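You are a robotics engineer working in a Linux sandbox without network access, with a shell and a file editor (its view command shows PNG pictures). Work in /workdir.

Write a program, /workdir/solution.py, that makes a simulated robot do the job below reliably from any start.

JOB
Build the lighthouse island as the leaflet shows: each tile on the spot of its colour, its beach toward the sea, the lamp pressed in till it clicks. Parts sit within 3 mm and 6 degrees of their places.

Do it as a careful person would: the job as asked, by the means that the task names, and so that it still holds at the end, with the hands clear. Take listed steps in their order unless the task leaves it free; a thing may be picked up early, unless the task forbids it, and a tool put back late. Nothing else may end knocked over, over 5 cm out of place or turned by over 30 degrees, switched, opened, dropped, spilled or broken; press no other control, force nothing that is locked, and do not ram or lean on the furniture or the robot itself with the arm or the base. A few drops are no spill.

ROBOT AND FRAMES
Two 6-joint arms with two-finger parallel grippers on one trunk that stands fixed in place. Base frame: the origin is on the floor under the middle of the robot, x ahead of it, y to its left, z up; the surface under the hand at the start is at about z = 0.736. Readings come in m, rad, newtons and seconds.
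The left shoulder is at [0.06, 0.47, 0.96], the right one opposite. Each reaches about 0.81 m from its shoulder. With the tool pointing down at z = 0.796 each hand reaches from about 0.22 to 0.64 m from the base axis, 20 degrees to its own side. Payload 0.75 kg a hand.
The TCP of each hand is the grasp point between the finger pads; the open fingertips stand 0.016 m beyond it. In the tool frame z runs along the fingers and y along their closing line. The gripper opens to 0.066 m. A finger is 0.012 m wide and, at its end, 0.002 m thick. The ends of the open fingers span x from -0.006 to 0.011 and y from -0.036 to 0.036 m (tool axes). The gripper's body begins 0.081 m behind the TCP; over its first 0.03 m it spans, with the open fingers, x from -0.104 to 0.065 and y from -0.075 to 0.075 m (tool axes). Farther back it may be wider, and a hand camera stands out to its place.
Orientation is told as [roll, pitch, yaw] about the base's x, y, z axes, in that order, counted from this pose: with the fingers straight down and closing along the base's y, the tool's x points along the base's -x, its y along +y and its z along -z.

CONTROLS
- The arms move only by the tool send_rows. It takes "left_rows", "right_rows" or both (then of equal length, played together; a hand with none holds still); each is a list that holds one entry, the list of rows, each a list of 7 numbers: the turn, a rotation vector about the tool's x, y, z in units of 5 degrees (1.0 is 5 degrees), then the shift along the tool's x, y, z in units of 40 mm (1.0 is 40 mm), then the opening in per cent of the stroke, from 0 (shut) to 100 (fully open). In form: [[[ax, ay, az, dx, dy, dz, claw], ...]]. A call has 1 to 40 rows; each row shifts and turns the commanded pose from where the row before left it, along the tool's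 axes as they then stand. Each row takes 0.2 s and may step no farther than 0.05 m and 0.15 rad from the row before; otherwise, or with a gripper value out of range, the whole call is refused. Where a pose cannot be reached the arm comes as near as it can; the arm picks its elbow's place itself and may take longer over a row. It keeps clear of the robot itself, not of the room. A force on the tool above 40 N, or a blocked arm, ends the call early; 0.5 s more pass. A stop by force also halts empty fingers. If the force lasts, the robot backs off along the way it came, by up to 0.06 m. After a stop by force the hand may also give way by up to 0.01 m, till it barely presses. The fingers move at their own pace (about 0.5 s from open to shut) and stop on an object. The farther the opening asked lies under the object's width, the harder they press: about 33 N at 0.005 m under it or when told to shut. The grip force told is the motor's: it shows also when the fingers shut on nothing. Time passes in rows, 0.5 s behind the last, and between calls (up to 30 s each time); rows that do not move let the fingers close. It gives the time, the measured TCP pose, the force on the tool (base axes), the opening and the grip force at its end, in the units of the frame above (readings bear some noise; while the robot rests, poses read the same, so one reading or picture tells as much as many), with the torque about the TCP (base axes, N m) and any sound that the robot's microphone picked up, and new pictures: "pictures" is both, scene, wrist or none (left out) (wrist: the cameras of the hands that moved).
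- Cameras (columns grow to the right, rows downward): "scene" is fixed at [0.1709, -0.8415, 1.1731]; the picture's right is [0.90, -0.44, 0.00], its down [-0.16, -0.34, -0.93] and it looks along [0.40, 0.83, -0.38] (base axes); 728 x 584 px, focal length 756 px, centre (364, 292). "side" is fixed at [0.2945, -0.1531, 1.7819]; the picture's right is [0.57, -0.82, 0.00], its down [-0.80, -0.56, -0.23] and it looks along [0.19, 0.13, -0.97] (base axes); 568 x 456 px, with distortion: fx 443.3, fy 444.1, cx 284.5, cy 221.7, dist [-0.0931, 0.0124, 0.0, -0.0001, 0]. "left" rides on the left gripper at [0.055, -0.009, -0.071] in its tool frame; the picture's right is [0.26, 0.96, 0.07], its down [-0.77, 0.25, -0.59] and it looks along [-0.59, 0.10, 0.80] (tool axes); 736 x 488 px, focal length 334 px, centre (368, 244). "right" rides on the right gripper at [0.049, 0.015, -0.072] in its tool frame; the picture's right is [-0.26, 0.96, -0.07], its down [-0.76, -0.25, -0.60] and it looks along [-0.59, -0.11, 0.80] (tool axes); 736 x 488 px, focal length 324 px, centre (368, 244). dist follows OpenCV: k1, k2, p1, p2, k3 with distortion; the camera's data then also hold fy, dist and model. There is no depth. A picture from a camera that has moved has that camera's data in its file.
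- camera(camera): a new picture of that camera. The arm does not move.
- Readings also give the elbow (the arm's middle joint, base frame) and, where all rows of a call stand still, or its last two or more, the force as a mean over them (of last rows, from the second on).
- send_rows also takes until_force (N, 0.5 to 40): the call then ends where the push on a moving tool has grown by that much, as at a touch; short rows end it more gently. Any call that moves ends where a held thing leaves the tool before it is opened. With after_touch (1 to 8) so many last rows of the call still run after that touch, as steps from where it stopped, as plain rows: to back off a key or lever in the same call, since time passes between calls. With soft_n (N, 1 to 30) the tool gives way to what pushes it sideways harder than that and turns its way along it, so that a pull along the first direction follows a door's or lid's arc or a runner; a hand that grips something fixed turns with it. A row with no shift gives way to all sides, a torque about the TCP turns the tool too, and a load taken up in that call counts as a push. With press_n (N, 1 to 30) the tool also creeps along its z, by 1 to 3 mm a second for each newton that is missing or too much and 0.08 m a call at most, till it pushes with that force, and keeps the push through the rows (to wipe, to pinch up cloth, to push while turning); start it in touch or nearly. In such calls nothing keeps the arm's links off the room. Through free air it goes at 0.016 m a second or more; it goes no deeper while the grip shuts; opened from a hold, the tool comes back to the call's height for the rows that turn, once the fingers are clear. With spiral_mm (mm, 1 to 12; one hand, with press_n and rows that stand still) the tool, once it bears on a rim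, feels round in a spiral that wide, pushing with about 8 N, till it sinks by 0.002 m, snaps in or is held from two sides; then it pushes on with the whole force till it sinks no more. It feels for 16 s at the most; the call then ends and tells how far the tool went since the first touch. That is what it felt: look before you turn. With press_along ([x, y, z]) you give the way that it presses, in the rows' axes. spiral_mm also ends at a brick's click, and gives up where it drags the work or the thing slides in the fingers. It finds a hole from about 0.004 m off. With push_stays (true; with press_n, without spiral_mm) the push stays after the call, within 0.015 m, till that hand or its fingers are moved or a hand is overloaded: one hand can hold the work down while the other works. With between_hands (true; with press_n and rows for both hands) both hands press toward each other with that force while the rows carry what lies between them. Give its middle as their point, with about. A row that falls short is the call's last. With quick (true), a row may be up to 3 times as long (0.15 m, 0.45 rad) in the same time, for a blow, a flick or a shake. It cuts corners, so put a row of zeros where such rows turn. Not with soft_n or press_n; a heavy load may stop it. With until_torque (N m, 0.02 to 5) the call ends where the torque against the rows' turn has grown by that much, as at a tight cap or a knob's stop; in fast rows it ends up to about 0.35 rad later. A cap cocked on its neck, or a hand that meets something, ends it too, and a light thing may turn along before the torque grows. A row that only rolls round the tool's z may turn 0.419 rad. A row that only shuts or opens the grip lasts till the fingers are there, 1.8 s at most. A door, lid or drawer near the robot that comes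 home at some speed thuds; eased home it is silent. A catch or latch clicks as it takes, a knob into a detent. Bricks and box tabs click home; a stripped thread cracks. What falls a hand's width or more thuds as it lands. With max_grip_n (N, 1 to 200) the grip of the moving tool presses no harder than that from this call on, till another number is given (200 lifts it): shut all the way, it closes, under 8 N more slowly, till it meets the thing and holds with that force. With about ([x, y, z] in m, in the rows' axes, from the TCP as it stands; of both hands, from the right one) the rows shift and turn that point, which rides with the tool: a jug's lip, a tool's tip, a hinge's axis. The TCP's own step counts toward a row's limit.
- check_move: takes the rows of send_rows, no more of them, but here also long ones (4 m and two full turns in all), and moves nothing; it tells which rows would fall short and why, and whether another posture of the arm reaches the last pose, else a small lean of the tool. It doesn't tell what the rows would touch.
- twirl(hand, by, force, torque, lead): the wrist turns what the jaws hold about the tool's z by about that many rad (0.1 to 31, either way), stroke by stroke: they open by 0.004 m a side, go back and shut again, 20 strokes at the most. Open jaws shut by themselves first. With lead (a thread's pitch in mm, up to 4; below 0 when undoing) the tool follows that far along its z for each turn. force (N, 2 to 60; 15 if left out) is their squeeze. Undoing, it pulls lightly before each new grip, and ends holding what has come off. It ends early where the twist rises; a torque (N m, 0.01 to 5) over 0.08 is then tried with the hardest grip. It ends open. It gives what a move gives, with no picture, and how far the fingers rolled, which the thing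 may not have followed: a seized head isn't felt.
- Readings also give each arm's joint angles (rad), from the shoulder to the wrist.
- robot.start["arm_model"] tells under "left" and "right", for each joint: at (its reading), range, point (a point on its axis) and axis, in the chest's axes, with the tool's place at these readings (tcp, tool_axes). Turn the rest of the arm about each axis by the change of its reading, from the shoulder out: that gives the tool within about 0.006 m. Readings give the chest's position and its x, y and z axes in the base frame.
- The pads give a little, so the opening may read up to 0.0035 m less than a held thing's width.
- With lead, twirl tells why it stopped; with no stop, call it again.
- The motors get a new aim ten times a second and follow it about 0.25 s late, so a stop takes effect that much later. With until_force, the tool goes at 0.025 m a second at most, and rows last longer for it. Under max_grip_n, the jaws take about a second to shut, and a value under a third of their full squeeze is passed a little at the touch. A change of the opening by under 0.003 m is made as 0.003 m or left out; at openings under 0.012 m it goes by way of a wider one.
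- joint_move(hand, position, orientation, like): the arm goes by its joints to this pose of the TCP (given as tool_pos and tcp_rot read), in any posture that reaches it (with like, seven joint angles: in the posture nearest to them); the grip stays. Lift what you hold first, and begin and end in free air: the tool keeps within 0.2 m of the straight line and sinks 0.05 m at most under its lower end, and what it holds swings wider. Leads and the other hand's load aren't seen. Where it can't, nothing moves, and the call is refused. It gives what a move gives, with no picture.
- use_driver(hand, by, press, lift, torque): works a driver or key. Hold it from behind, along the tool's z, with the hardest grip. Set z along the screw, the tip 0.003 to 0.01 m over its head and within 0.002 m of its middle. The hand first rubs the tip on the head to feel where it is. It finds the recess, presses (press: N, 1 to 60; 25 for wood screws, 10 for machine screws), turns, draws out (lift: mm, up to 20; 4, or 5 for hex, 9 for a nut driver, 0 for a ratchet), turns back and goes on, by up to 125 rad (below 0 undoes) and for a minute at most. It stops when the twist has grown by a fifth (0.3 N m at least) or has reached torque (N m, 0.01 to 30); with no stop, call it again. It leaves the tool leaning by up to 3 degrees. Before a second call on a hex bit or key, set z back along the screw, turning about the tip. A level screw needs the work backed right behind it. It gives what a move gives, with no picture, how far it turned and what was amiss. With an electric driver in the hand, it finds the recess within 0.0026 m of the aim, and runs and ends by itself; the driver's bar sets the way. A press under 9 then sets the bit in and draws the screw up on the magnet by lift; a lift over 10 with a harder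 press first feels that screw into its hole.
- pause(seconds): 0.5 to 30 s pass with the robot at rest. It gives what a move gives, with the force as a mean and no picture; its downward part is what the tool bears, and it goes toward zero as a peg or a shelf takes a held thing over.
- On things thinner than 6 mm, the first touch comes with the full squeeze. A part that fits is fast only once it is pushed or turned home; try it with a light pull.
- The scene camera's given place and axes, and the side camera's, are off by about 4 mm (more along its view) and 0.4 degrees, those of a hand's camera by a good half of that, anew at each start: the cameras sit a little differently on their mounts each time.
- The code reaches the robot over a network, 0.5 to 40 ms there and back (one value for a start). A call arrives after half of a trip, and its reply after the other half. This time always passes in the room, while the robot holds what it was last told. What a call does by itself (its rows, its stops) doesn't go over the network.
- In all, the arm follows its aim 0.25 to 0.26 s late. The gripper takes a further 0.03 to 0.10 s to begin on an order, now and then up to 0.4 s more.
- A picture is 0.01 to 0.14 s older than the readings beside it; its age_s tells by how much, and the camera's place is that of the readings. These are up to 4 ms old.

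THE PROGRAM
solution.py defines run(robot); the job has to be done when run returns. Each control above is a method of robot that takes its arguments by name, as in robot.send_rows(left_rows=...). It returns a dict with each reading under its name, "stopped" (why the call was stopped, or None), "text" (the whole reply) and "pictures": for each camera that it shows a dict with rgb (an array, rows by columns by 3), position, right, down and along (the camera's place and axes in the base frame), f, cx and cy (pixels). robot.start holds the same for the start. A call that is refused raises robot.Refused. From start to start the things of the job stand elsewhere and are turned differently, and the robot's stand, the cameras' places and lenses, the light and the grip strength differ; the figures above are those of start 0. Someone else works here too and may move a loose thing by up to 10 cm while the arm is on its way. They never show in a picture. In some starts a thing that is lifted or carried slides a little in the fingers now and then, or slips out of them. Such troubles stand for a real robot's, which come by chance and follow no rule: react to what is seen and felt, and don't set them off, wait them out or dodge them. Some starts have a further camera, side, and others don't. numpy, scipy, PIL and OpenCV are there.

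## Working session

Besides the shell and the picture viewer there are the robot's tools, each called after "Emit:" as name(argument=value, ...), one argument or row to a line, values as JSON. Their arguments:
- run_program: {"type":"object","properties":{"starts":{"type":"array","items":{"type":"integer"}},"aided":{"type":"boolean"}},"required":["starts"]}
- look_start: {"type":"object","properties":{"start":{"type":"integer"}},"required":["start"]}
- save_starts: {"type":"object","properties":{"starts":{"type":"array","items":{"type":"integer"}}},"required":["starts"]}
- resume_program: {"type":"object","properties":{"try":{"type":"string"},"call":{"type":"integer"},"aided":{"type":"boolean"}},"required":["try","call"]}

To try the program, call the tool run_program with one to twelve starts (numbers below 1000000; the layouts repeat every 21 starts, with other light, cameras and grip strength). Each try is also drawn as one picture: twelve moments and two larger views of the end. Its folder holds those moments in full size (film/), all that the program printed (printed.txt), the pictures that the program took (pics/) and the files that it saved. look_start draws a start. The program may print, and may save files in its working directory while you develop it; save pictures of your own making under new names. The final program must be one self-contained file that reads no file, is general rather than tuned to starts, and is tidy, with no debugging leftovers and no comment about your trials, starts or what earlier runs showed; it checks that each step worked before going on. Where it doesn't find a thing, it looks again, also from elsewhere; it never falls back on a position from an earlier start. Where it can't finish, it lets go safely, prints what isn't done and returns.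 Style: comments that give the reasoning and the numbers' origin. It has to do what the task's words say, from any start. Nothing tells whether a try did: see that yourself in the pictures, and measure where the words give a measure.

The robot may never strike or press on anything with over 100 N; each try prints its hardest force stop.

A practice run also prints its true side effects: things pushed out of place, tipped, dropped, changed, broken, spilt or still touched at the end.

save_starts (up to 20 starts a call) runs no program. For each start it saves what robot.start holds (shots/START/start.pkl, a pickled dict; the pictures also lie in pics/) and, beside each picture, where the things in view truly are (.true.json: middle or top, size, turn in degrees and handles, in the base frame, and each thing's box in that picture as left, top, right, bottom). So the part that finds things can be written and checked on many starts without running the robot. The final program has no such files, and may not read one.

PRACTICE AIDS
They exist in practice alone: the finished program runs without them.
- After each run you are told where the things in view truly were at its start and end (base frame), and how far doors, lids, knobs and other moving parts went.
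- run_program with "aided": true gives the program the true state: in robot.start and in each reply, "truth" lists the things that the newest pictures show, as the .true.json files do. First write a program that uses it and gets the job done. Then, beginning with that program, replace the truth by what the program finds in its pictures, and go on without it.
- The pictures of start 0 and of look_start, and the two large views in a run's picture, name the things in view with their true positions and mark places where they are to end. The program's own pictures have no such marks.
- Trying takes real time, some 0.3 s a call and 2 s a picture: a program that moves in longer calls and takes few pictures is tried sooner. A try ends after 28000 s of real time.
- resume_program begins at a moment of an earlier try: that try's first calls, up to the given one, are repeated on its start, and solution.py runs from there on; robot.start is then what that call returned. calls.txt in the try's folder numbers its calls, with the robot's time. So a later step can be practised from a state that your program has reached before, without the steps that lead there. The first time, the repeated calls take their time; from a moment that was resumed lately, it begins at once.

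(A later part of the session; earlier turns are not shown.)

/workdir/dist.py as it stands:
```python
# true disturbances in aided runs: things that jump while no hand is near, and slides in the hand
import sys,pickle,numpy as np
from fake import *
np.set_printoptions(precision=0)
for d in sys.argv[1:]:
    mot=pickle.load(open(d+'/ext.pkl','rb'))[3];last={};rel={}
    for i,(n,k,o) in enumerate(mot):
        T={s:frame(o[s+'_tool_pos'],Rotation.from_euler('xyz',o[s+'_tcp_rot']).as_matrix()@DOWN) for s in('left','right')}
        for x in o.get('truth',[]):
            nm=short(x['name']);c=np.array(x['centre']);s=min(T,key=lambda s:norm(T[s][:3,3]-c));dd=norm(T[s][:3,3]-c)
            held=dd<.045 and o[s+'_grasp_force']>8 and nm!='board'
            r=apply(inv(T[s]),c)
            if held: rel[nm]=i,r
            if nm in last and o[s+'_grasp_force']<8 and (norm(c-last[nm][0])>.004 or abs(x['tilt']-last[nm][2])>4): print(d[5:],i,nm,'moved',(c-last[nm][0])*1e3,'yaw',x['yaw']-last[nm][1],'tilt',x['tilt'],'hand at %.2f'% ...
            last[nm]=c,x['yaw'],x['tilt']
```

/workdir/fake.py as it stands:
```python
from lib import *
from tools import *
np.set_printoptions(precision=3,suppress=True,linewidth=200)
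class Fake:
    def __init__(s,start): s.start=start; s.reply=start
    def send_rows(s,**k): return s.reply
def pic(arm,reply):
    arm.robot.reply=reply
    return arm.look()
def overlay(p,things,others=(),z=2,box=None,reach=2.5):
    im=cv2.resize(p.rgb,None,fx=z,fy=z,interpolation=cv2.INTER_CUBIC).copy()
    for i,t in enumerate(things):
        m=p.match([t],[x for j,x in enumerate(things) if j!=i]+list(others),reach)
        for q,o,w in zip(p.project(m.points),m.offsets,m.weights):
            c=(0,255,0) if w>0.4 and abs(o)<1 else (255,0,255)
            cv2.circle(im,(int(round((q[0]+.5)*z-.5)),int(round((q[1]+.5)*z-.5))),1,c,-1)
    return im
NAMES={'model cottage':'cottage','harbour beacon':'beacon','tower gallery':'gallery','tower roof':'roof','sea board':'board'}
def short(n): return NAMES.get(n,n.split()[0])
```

Emit:
run_program(
  starts=[21,23,25,29,30,31,33,34],
  aided=true,
)

```text
start 21: the program ran to its end; ended at 963 s after 473 calls; force stops 0; side effects: none; picture: runs/019_start21/film.png
truly, at the start (base frame, m): sea board middle [0.535, -0.037, 0.745], turned -4.0 degrees; rock tile middle [0.485, 0.155, 0.752], turned 120.0 degrees; harbour tile middle [0.596, 0.237, 0.753], turned 148.0 degrees; field tile middle [0.598, 0.128, 0.759], turned -92.0 degrees; forest tile middle [0.413, 0.317, 0.765], turned -103.0 degrees; crag tile middle [0.401, 0.247, 0.76], turned 112.0 degrees; heath tile middle [0.527, 0.31, 0.759], turned 37.0 degrees; garden tile middle [0.396, 0.159, 0.753], turned -153.0 degrees; model cottage middle [0.509, 0.245, 0.756], turned -59.0 degrees; harbour beacon middle [0.582, 0.327, 0.76], turned 15.0 degrees; wide tower storey middle [0.601, -0.423, 0.767], turned -14.0 degrees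; red tower storey middle [0.573, -0.266, 0.766], turned -87.0 degrees; slim tower storey middle [0.55, -0.361, 0.764], turned 68.0 degrees; tower gallery middle [0.506, -0.418, 0.752], turned -99.0 degrees; lantern glass middle [0.491, -0.342, 0.756], turned 32.0 degrees; tower roof middle [0.476, -0.298, 0.758], turned -43.0 degrees
truly, at the end (base frame, m): sea board middle [0.305, 0.009, 0.745], turned -2.0 degrees; rock tile middle [0.305, 0.008, 0.758], turned -122.0 degrees; harbour tile middle [0.303, -0.044, 0.76], turned -2.0 degrees; field tile middle [0.35, -0.019, 0.766], turned 58.0 degrees; forest tile middle [0.352, 0.033, 0.772], turned 118.0 degrees; crag tile middle [0.307, 0.061, 0.766], turned 178.0 degrees; heath tile middle [0.261, 0.037, 0.766], turned -122.0 degrees; garden tile middle [0.258, -0.016, 0.759], turned -62.0 degrees; model cottage middle [0.262, -0.015, 0.776], turned -62.0 degrees; harbour beacon middle [0.303, -0.04, 0.779], turned -100.0 degrees; wide tower storey middle [0.306, 0.008, 0.786], turned 73.0 degrees; red tower storey middle [0.306, 0.009, 0.827], turned -49.0 degrees; slim tower storey middle [0.306, 0.008, 0.865], turned 99.0 degrees; tower gallery middle [0.306, 0.008, 0.889], turned 96.0 degrees; lantern glass middle [0.306, 0.008, 0.907], turned -52.0 degrees; tower roof middle [0.306, 0.009, 0.932], turned -64.0 degrees
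 473  963 The island is built.

start 23: the program ran to its end; ended at 970 s after 479 calls; force stops 0; side effects: none; picture: runs/019_start23/film.png
truly, at the start (base frame, m): sea board middle [0.538, -0.034, 0.753], turned -107.0 degrees; rock tile middle [0.454, 0.195, 0.761], turned 95.0 degrees; harbour tile middle [0.572, 0.387, 0.763], turned -31.0 degrees; field tile middle [0.638, 0.178, 0.769], turned 99.0 degrees; forest tile middle [0.568, 0.173, 0.776], turned -17.0 degrees; crag tile middle [0.465, 0.396, 0.77], turned -33.0 degrees; heath tile middle [0.477, 0.298, 0.769], turned -134.0 degrees; garden tile middle [0.682, 0.268, 0.762], turned -4.0 degrees; model cottage middle [0.549, 0.279, 0.765], turned -75.0 degrees; harbour beacon middle [0.647, 0.367, 0.77], turned -112.0 degrees; wide tower storey middle [0.566, -0.269, 0.777], turned -116.0 degrees; red tower storey middle [0.583, -0.36, 0.775], turned 84.0 degrees; slim tower storey middle [0.499, -0.248, 0.773], turned -36.0 degrees; tower gallery middle [0.508, -0.438, 0.76], turned 73.0 degrees; lantern glass middle [0.49, -0.369, 0.765], turned 40.0 degrees; tower roof middle [0.575, -0.424, 0.767], turned -35.0 degrees
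truly, at the end (base frame, m): sea board middle [0.337, 0.019, 0.753], turned -109.0 degrees; rock tile middle [0.337, 0.02, 0.768], turned 11.0 degrees; harbour tile middle [0.279, 0.039, 0.77], turned -109.0 degrees; field tile middle [0.291, -0.02, 0.777], turned -49.0 degrees; forest tile middle [0.348, -0.04, 0.784], turned 11.0 degrees; crag tile middle [0.394, -0.001, 0.777], turned 70.0 degrees; heath tile middle [0.383, 0.058, 0.777], turned 131.0 degrees; garden tile middle [0.325, 0.078, 0.769], turned -169.0 degrees; model cottage middle [0.326, 0.074, 0.788], turned 10.0 degrees; harbour beacon middle [0.283, 0.038, 0.792], turned -112.0 degrees; wide tower storey middle [0.337, 0.02, 0.8], turned 34.0 degrees; red tower storey middle [0.338, 0.02, 0.847], turned 152.0 degrees; slim tower storey middle [0.338, 0.02, 0.89], turned 40.0 degrees; tower gallery middle [0.338, 0.02, 0.918], turned -134.0 degrees; lantern glass middle [0.337, 0.02, 0.939], turned 32.0 degrees; tower roof middle [0.337, 0.02, 0.968], turned 107.0 degrees
 479  970 The island is built.

start 25: the program ran to its end; ended at 998 s after 456 calls; force stops 0; side effects: none; picture: runs/019_start25/film.png
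truly, at the start (base frame, m): sea board middle [0.47, 0.045, 0.743], turned -174.0 degrees; rock tile middle [0.615, 0.257, 0.751], turned 96.0 degrees; harbour tile middle [0.508, 0.417, 0.753], turned 133.0 degrees; field tile middle [0.598, 0.345, 0.759], turned 124.0 degrees; forest tile middle [0.514, 0.234, 0.766], turned 143.0 degrees; crag tile middle [0.399, 0.318, 0.759], turned -154.0 degrees; heath tile middle [0.406, 0.409, 0.759], turned -141.0 degrees; garden tile middle [0.434, 0.252, 0.752], turned 3.0 degrees; model cottage middle [0.508, 0.363, 0.755], turned 19.0 degrees; harbour beacon middle [0.594, 0.433, 0.759], turned 167.0 degrees; wide tower storey middle [0.626, -0.171, 0.767], turned -85.0 degrees; red tower storey middle [0.536, -0.18, 0.765], turned 135.0 degrees; slim tower storey middle [0.657, -0.233, 0.763], turned 49.0 degrees; tower gallery middle [0.549, -0.339, 0.75], turned 52.0 degrees; lantern glass middle [0.529, -0.266, 0.755], turned -23.0 degrees; tower roof middle [0.646, -0.346, 0.756], turned 93.0 degrees
truly, at the end (base frame, m): sea board middle [0.306, 0.036, 0.743], turned -180.0 degrees; rock tile middle [0.306, 0.036, 0.758], turned 120.0 degrees; harbour tile middle [0.306, 0.093, 0.76], turned -180.0 degrees; field tile middle [0.255, 0.065, 0.766], turned -120.0 degrees; forest tile middle [0.256, 0.006, 0.773], turned -60.0 degrees; crag tile middle [0.306, -0.022, 0.767], turned 1.0 degrees; heath tile middle [0.356, 0.007, 0.766], turned 58.0 degrees; garden tile middle [0.355, 0.065, 0.759], turned 120.0 degrees; model cottage middle [0.351, 0.063, 0.777], turned 120.0 degrees; harbour beacon middle [0.306, 0.089, 0.781], turned 148.0 degrees; wide tower storey middle [0.306, 0.036, 0.789], turned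 -82.0 degrees; red tower storey middle [0.306, 0.036, 0.833], turned 156.0 degrees; slim tower storey middle [0.306, 0.036, 0.875], turned 32.0 degrees; tower gallery middle [0.306, 0.037, 0.901], turned -160.0 degrees; lantern glass middle [0.306, 0.037, 0.921], turned 90.0 degrees; tower roof middle [0.306, 0.037, 0.949], turned -148.0 degrees
 456  998 The island is built.

start 29: the program ran to its end; ended at 1051 s after 513 calls; force stops 0; side effects: none; picture: runs/019_start29/film.png
truly, at the start (base frame, m): sea board middle [0.519, -0.036, 0.742], turned -121.0 degrees; rock tile middle [0.629, 0.284, 0.749], turned -132.0 degrees; harbour tile middle [0.546, 0.186, 0.751], turned -119.0 degrees; field tile middle [0.433, 0.259, 0.757], turned -174.0 degrees; forest tile middle [0.522, 0.351, 0.763], turned -123.0 degrees; crag tile middle [0.632, 0.188, 0.757], turned -174.0 degrees; heath tile middle [0.457, 0.193, 0.757], turned -129.0 degrees; garden tile middle [0.44, 0.365, 0.75], turned -18.0 degrees; model cottage middle [0.513, 0.274, 0.754], turned 126.0 degrees; harbour beacon middle [0.645, 0.334, 0.757], turned -35.0 degrees; wide tower storey middle [0.501, -0.447, 0.765], turned -87.0 degrees; red tower storey middle [0.447, -0.287, 0.763], turned 87.0 degrees; slim tower storey middle [0.517, -0.348, 0.761], turned 42.0 degrees; tower gallery middle [0.426, -0.424, 0.749], turned 128.0 degrees; lantern glass middle [0.46, -0.346, 0.754], turned 33.0 degrees; tower roof middle [0.557, -0.287, 0.755], turned 127.0 degrees
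truly, at the end (base frame, m): sea board middle [0.349, 0.019, 0.742], turned -119.0 degrees; rock tile middle [0.349, 0.019, 0.756], turned -120.0 degrees; harbour tile middle [0.302, 0.045, 0.758], turned -119.0 degrees; field tile middle [0.302, -0.008, 0.764], turned -59.0 degrees; forest tile middle [0.349, -0.035, 0.77], turned 1.0 degrees; crag tile middle [0.396, -0.008, 0.764], turned 61.0 degrees; heath tile middle [0.396, 0.046, 0.764], turned 121.0 degrees; garden tile middle [0.349, 0.073, 0.757], turned -179.0 degrees; model cottage middle [0.349, 0.069, 0.774], turned 0.0 degrees; harbour beacon middle [0.305, 0.043, 0.778], turned -22.0 degrees; wide tower storey middle [0.349, 0.019, 0.785], turned -68.0 degrees; red tower storey middle [0.35, 0.019, 0.827], turned 78.0 degrees; slim tower storey middle [0.349, 0.019, 0.866], turned 24.0 degrees; tower gallery middle [0.35, 0.019, 0.89], turned -51.0 degrees; lantern glass middle [0.35, 0.019, 0.909], turned 3.0 degrees; tower roof middle [0.35, 0.018, 0.935], turned 88.0 degrees
 513 1051 The island is built.

start 30: the program ran to its end; ended at 919 s after 451 calls; force stops 0; side effects: none; picture: runs/019_start30/film.png
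truly, at the start (base frame, m): sea board middle [0.506, 0.01, 0.74], turned 152.0 degrees; rock tile middle [0.541, 0.303, 0.746], turned 150.0 degrees; harbour tile middle [0.497, 0.364, 0.748], turned -152.0 degrees; field tile middle [0.399, 0.202, 0.754], turned 66.0 degrees; forest tile middle [0.462, 0.231, 0.76], turned 49.0 degrees; crag tile middle [0.391, 0.316, 0.754], turned -49.0 degrees; heath tile middle [0.398, 0.381, 0.754], turned 122.0 degrees; garden tile middle [0.527, 0.201, 0.747], turned -63.0 degrees; model cottage middle [0.49, 0.276, 0.75], turned -37.0 degrees; harbour beacon middle [0.575, 0.349, 0.754], turned 164.0 degrees; wide tower storey middle [0.563, -0.412, 0.761], turned -12.0 degrees; red tower storey middle [0.509, -0.214, 0.76], turned -162.0 degrees; slim tower storey middle [0.575, -0.345, 0.758], turned 74.0 degrees; tower gallery middle [0.496, -0.369, 0.747], turned -164.0 degrees; lantern glass middle [0.482, -0.32, 0.751], turned 44.0 degrees; tower roof middle [0.589, -0.261, 0.752], turned 16.0 degrees
truly, at the end (base frame, m): sea board middle [0.337, 0.034, 0.74], turned 153.0 degrees; rock tile middle [0.337, 0.034, 0.753], turned -87.0 degrees; harbour tile middle [0.361, 0.08, 0.755], turned 153.0 degrees; field tile middle [0.309, 0.077, 0.76], turned -147.0 degrees; forest tile middle [0.285, 0.031, 0.766], turned -87.0 degrees; crag tile middle [0.313, -0.013, 0.761], turned -27.0 degrees; heath tile middle [0.365, -0.01, 0.76], turned 33.0 degrees; garden tile middle [0.389, 0.037, 0.754], turned 93.0 degrees; model cottage middle [0.385, 0.036, 0.77], turned -87.0 degrees; harbour beacon middle [0.359, 0.076, 0.774], turned 141.0 degrees; wide tower storey middle [0.337, 0.034, 0.78], turned 80.0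 degrees; red tower storey middle [0.337, 0.035, 0.82], turned 102.0 degrees; slim tower storey middle [0.337, 0.035, 0.857], turned 86.0 degrees; tower gallery middle [0.337, 0.035, 0.881], turned 8.0 degrees; lantern glass middle [0.337, 0.035, 0.899], turned -7.0 degrees; tower roof middle [0.337, 0.035, 0.924], turned 127.0 degrees
 451  919 The island is built.

start 31: the program ran to its end; ended at 949 s after 467 calls; force stops 0; side effects: none; picture: runs/019_start31/film.png
truly, at the start (base frame, m): sea board middle [0.549, 0.015, 0.748], turned -91.0 degrees; rock tile middle [0.666, 0.273, 0.755], turned -61.0 degrees; harbour tile middle [0.467, 0.404, 0.757], turned 62.0 degrees; field tile middle [0.481, 0.193, 0.763], turned 120.0 degrees; forest tile middle [0.56, 0.212, 0.769], turned 3.0 degrees; crag tile middle [0.573, 0.367, 0.763], turned 86.0 degrees; heath tile middle [0.475, 0.283, 0.763], turned 153.0 degrees; garden tile middle [0.645, 0.182, 0.756], turned 146.0 degrees; model cottage middle [0.55, 0.273, 0.759], turned -62.0 degrees; harbour beacon middle [0.645, 0.381, 0.763], turned -98.0 degrees; wide tower storey middle [0.696, -0.359, 0.77], turned 159.0 degrees; red tower storey middle [0.655, -0.181, 0.769], turned 138.0 degrees; slim tower storey middle [0.556, -0.2, 0.767], turned -51.0 degrees; tower gallery middle [0.602, -0.362, 0.755], turned 6.0 degrees; lantern glass middle [0.592, -0.291, 0.759], turned 99.0 degrees; tower roof middle [0.68, -0.252, 0.76], turned -68.0 degrees
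truly, at the end (base frame, m): sea board middle [0.299, 0.025, 0.748], turned -89.0 degrees; rock tile middle [0.299, 0.026, 0.762], turned -29.0 degrees; harbour tile middle [0.244, 0.024, 0.764], turned -89.0 degrees; field tile middle [0.272, -0.024, 0.77], turned -29.0 degrees; forest tile middle [0.328, -0.022, 0.776], turned 31.0 degrees; crag tile middle [0.355, 0.026, 0.77], turned 91.0 degrees; heath tile middle [0.326, 0.074, 0.77], turned 152.0 degrees; garden tile middle [0.271, 0.073, 0.763], turned -149.0 degrees; model cottage middle [0.272, 0.069, 0.78], turned 31.0 degrees; harbour beacon middle [0.248, 0.024, 0.784], turned 56.0 degrees; wide tower storey middle [0.299, 0.026, 0.791], turned -69.0 degrees; red tower storey middle [0.299, 0.026, 0.835], turned -140.0 degrees; slim tower storey middle [0.299, 0.027, 0.874], turned -29.0 degrees; tower gallery middle [0.3, 0.026, 0.9], turned 143.0 degrees; lantern glass middle [0.3, 0.026, 0.919], turned 70.0 degrees; tower roof middle [0.299, 0.026, 0.946], turned -1.0 degrees
 467  949 The island is built.

start 33: the program ran to its end; ended at 992 s after 476 calls; force stops 0; side effects: none; picture: runs/019_start33/film.png
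truly, at the start (base frame, m): sea board middle [0.552, -0.056, 0.76], turned -103.0 degrees; rock tile middle [0.4, 0.239, 0.767], turned -88.0 degrees; harbour tile middle [0.459, 0.174, 0.769], turned 125.0 degrees; field tile middle [0.453, 0.345, 0.775], turned 48.0 degrees; forest tile middle [0.558, 0.227, 0.782], turned -143.0 degrees; crag tile middle [0.558, 0.154, 0.776], turned -58.0 degrees; heath tile middle [0.367, 0.161, 0.775], turned 87.0 degrees; garden tile middle [0.367, 0.336, 0.768], turned 98.0 degrees; model cottage middle [0.491, 0.246, 0.772], turned 123.0 degrees; harbour beacon middle [0.548, 0.344, 0.776], turned 6.0 degrees; wide tower storey middle [0.608, -0.463, 0.783], turned -54.0 degrees; red tower storey middle [0.562, -0.299, 0.781], turned 61.0 degrees; slim tower storey middle [0.622, -0.379, 0.779], turned -150.0 degrees; tower gallery middle [0.534, -0.436, 0.767], turned 126.0 degrees; lantern glass middle [0.556, -0.358, 0.771], turned -65.0 degrees; tower roof middle [0.654, -0.311, 0.773], turned 136.0 degrees
truly, at the end (base frame, m): sea board middle [0.342, -0.018, 0.76], turned -105.0 degrees; rock tile middle [0.342, -0.018, 0.775], turned 135.0 degrees; harbour tile middle [0.286, -0.004, 0.776], turned -105.0 degrees; field tile middle [0.302, -0.06, 0.783], turned -45.0 degrees; forest tile middle [0.358, -0.074, 0.789], turned 15.0 degrees; crag tile middle [0.399, -0.033, 0.783], turned 76.0 degrees; heath tile middle [0.383, 0.023, 0.783], turned 136.0 degrees; garden tile middle [0.327, 0.038, 0.775], turned -165.0 degrees; model cottage middle [0.328, 0.034, 0.794], turned 15.0 degrees; harbour beacon middle [0.289, -0.005, 0.798], turned -162.0 degrees; wide tower storey middle [0.342, -0.018, 0.805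], turned 142.0 degrees; red tower storey middle [0.342, -0.018, 0.851], turned 81.0 degrees; slim tower storey middle [0.343, -0.018, 0.892], turned -112.0 degrees; tower gallery middle [0.343, -0.018, 0.919], turned -58.0 degrees; lantern glass middle [0.343, -0.018, 0.939], turned -63.0 degrees; tower roof middle [0.343, -0.018, 0.967], turned 176.0 degrees
 476  992 The island is built.

start 34: the program ran to its end; ended at 929 s after 461 calls; force stops 0; side effects: none; picture: runs/019_start34/film.png
truly, at the start (base frame, m): sea board middle [0.547, -0.016, 0.747], turned -84.0 degrees; rock tile middle [0.608, 0.278, 0.754], turned 119.0 degrees; harbour tile middle [0.619, 0.18, 0.756], turned -161.0 degrees; field tile middle [0.535, 0.202, 0.762], turned 92.0 degrees; forest tile middle [0.47, 0.386, 0.769], turned 110.0 degrees; crag tile middle [0.546, 0.399, 0.763], turned -57.0 degrees; heath tile middle [0.448, 0.28, 0.762], turned 76.0 degrees; garden tile middle [0.418, 0.212, 0.755], turned -84.0 degrees; model cottage middle [0.539, 0.311, 0.759], turned -5.0 degrees; harbour beacon middle [0.638, 0.399, 0.763], turned 60.0 degrees; wide tower storey middle [0.642, -0.193, 0.77], turned -166.0 degrees; red tower storey middle [0.577, -0.194, 0.769], turned 140.0 degrees; slim tower storey middle [0.655, -0.379, 0.767], turned -75.0 degrees; tower gallery middle [0.584, -0.352, 0.754], turned 100.0 degrees; lantern glass middle [0.576, -0.297, 0.759], turned -30.0 degrees; tower roof middle [0.659, -0.264, 0.76], turned -94.0 degrees
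truly, at the end (base frame, m): sea board middle [0.299, 0.02, 0.747], turned -85.0 degrees; rock tile middle [0.299, 0.02, 0.762], turned 155.0 degrees; harbour tile middle [0.24, 0.014, 0.763], turned -85.0 degrees; field tile middle [0.274, -0.034, 0.77], turned -25.0 degrees; forest tile middle [0.333, -0.029, 0.777], turned 35.0 degrees; crag tile middle [0.357, 0.025, 0.77], turned 95.0 degrees; heath tile middle [0.323, 0.072, 0.77], turned 155.0 degrees; garden tile middle [0.264, 0.068, 0.762], turned -145.0 degrees; model cottage middle [0.267, 0.064, 0.781], turned 35.0 degrees; harbour beacon middle [0.245, 0.014, 0.785], turned 33.0 degrees; wide tower storey middle [0.299, 0.02, 0.793], turned 159.0 degrees; red tower storey middle [0.299, 0.02, 0.838], turned 166.0 degrees; slim tower storey middle [0.299, 0.02, 0.88], turned -32.0 degrees; tower gallery middle [0.299, 0.019, 0.907], turned -175.0 degrees; lantern glass middle [0.299, 0.019, 0.927], turned 25.0 degrees; tower roof middle [0.3, 0.018, 0.955], turned -20.0 degrees
 461  929 The island is built.
```

```bash
cd /workdir && export OMP_NUM_THREADS=1 && cat fin.py; python fin.py runs/019_*; python dist.py runs/019_* | head -80; for d in runs/019_*; do echo $d; grep -h -E "setback|SEARCH \['[a-z]*'\]|NOT YET|!!" $d/dbg.txt | cut -c1-160; done; ls runs/019_start21 | head -5; cat runs/019_start21/printed.txt
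```

```text
# true final offsets of the tower from the board's centre
import sys,pickle,numpy as np
from fake import *
for d in sys.argv[1:]:
    mot=pickle.load(open(d+'/ext.pkl','rb'))[3];L={}
    for n,k,o in mot:
        for x in o.get('truth',[]): L[short(x['name'])]=x
    b=np.array(L['board']['centre'])
    print(d[5:],' '.join('%s(%d,%d)'%(n[:3],*np.rint((np.array(L[n]['centre'])-b)[:2]*1e3)) for n in('rock','wide','red','slim','gallery','lantern','roof')),b[:2])
019_start21 roc(0,-1) wid(1,-1) red(1,0) sli(1,-1) gal(1,-1) lan(1,-1) roo(1,0) [0.305 0.009]
019_start23 roc(0,1) wid(0,1) red(1,1) sli(1,1) gal(1,1) lan(0,1) roo(0,1) [0.337 0.019]
019_start25 roc(0,0) wid(0,0) red(0,0) sli(0,0) gal(0,1) lan(0,1) roo(0,1) [0.306 0.036]
019_start29 roc(0,0) wid(0,0) red(1,0) sli(0,0) gal(1,0) lan(1,0) roo(1,-1) [0.349 0.019]
019_start30 roc(0,0) wid(0,0) red(0,1) sli(0,1) gal(0,1) lan(0,1) roo(0,1) [0.337 0.034]
019_start31 roc(0,1) wid(0,1) red(0,1) sli(0,2) gal(1,1) lan(1,1) roo(0,1) [0.299 0.025]
019_start33 roc(0,0) wid(0,0) red(0,0) sli(1,0) gal(1,0) lan(1,0) roo(1,0) [ 0.342 -0.018]
019_start34 roc(0,0) wid(0,0) red(0,0) sli(0,0) gal(0,-1) lan(0,-1) roo(1,-2) [0.299 0.02 ]
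019_start23 233 crag moved [-1.  0. -4.] yaw -1.0 tilt 0 hand at 0.03
019_start25 50 board moved [ 55. -29.   0.] yaw 353.0 tilt 0 hand at 0.13
019_start29 312 wide moved [59. 76.  0.] yaw -11.0 tilt 0 hand at 0.11
019_start34 458 roof moved [ 2. -3. -4.] yaw 0.0 tilt 0 hand at 0.01
runs/019_start21
 225  494 NOT YET field
 405  841 !! {'heard': 'snap'}
runs/019_start23
 423  861 !! {'heard': 'snap'}
runs/019_start25
  51  175 setback: the board is not where it was
 395  885 !! {'heard': 'snap'}
runs/019_start29
 214  475 !! {'stopped': 'stopped in row 7 (left hand): the held thing left the tool; the commanded pose is now the measured one', 'stopped in row 7 (left hand)
 214  475 setback: the left arm stopped: stopped in row 7 (left hand): the held thing left the tool; the commanded pose is now the measured one
 220  482   SEARCH ['crag']
 313  654   SEARCH ['wide']
 330  702 !! {'stopped': 'stopped in row 22 (right hand): the held thing left the tool; the commanded pose is now the measured one', 'stopped in row 22 (right h
 330  702 setback: the right arm stopped: stopped in row 22 (right hand): the held thing left the tool; the commanded pose is now the measured one
 336  709   SEARCH ['wide']
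 458  951 !! {'heard': 'snap'}
runs/019_start30
 402  822 !! {'heard': 'snap'}
runs/019_start31
 215  467 NOT YET harbour
 248  531 NOT YET garden
 420  856 !! {'heard': 'snap'}
runs/019_start33
 206  464 NOT YET forest
 242  540 NOT YET crag
 420  888 !! {'heard': 'snap'}
runs/019_start34
 224  489 NOT YET harbour
 411  832 !! {'heard': 'snap'}
calls.txt
dbg.txt
ext.pkl
film
film.png
 473  963 The island is built.
```

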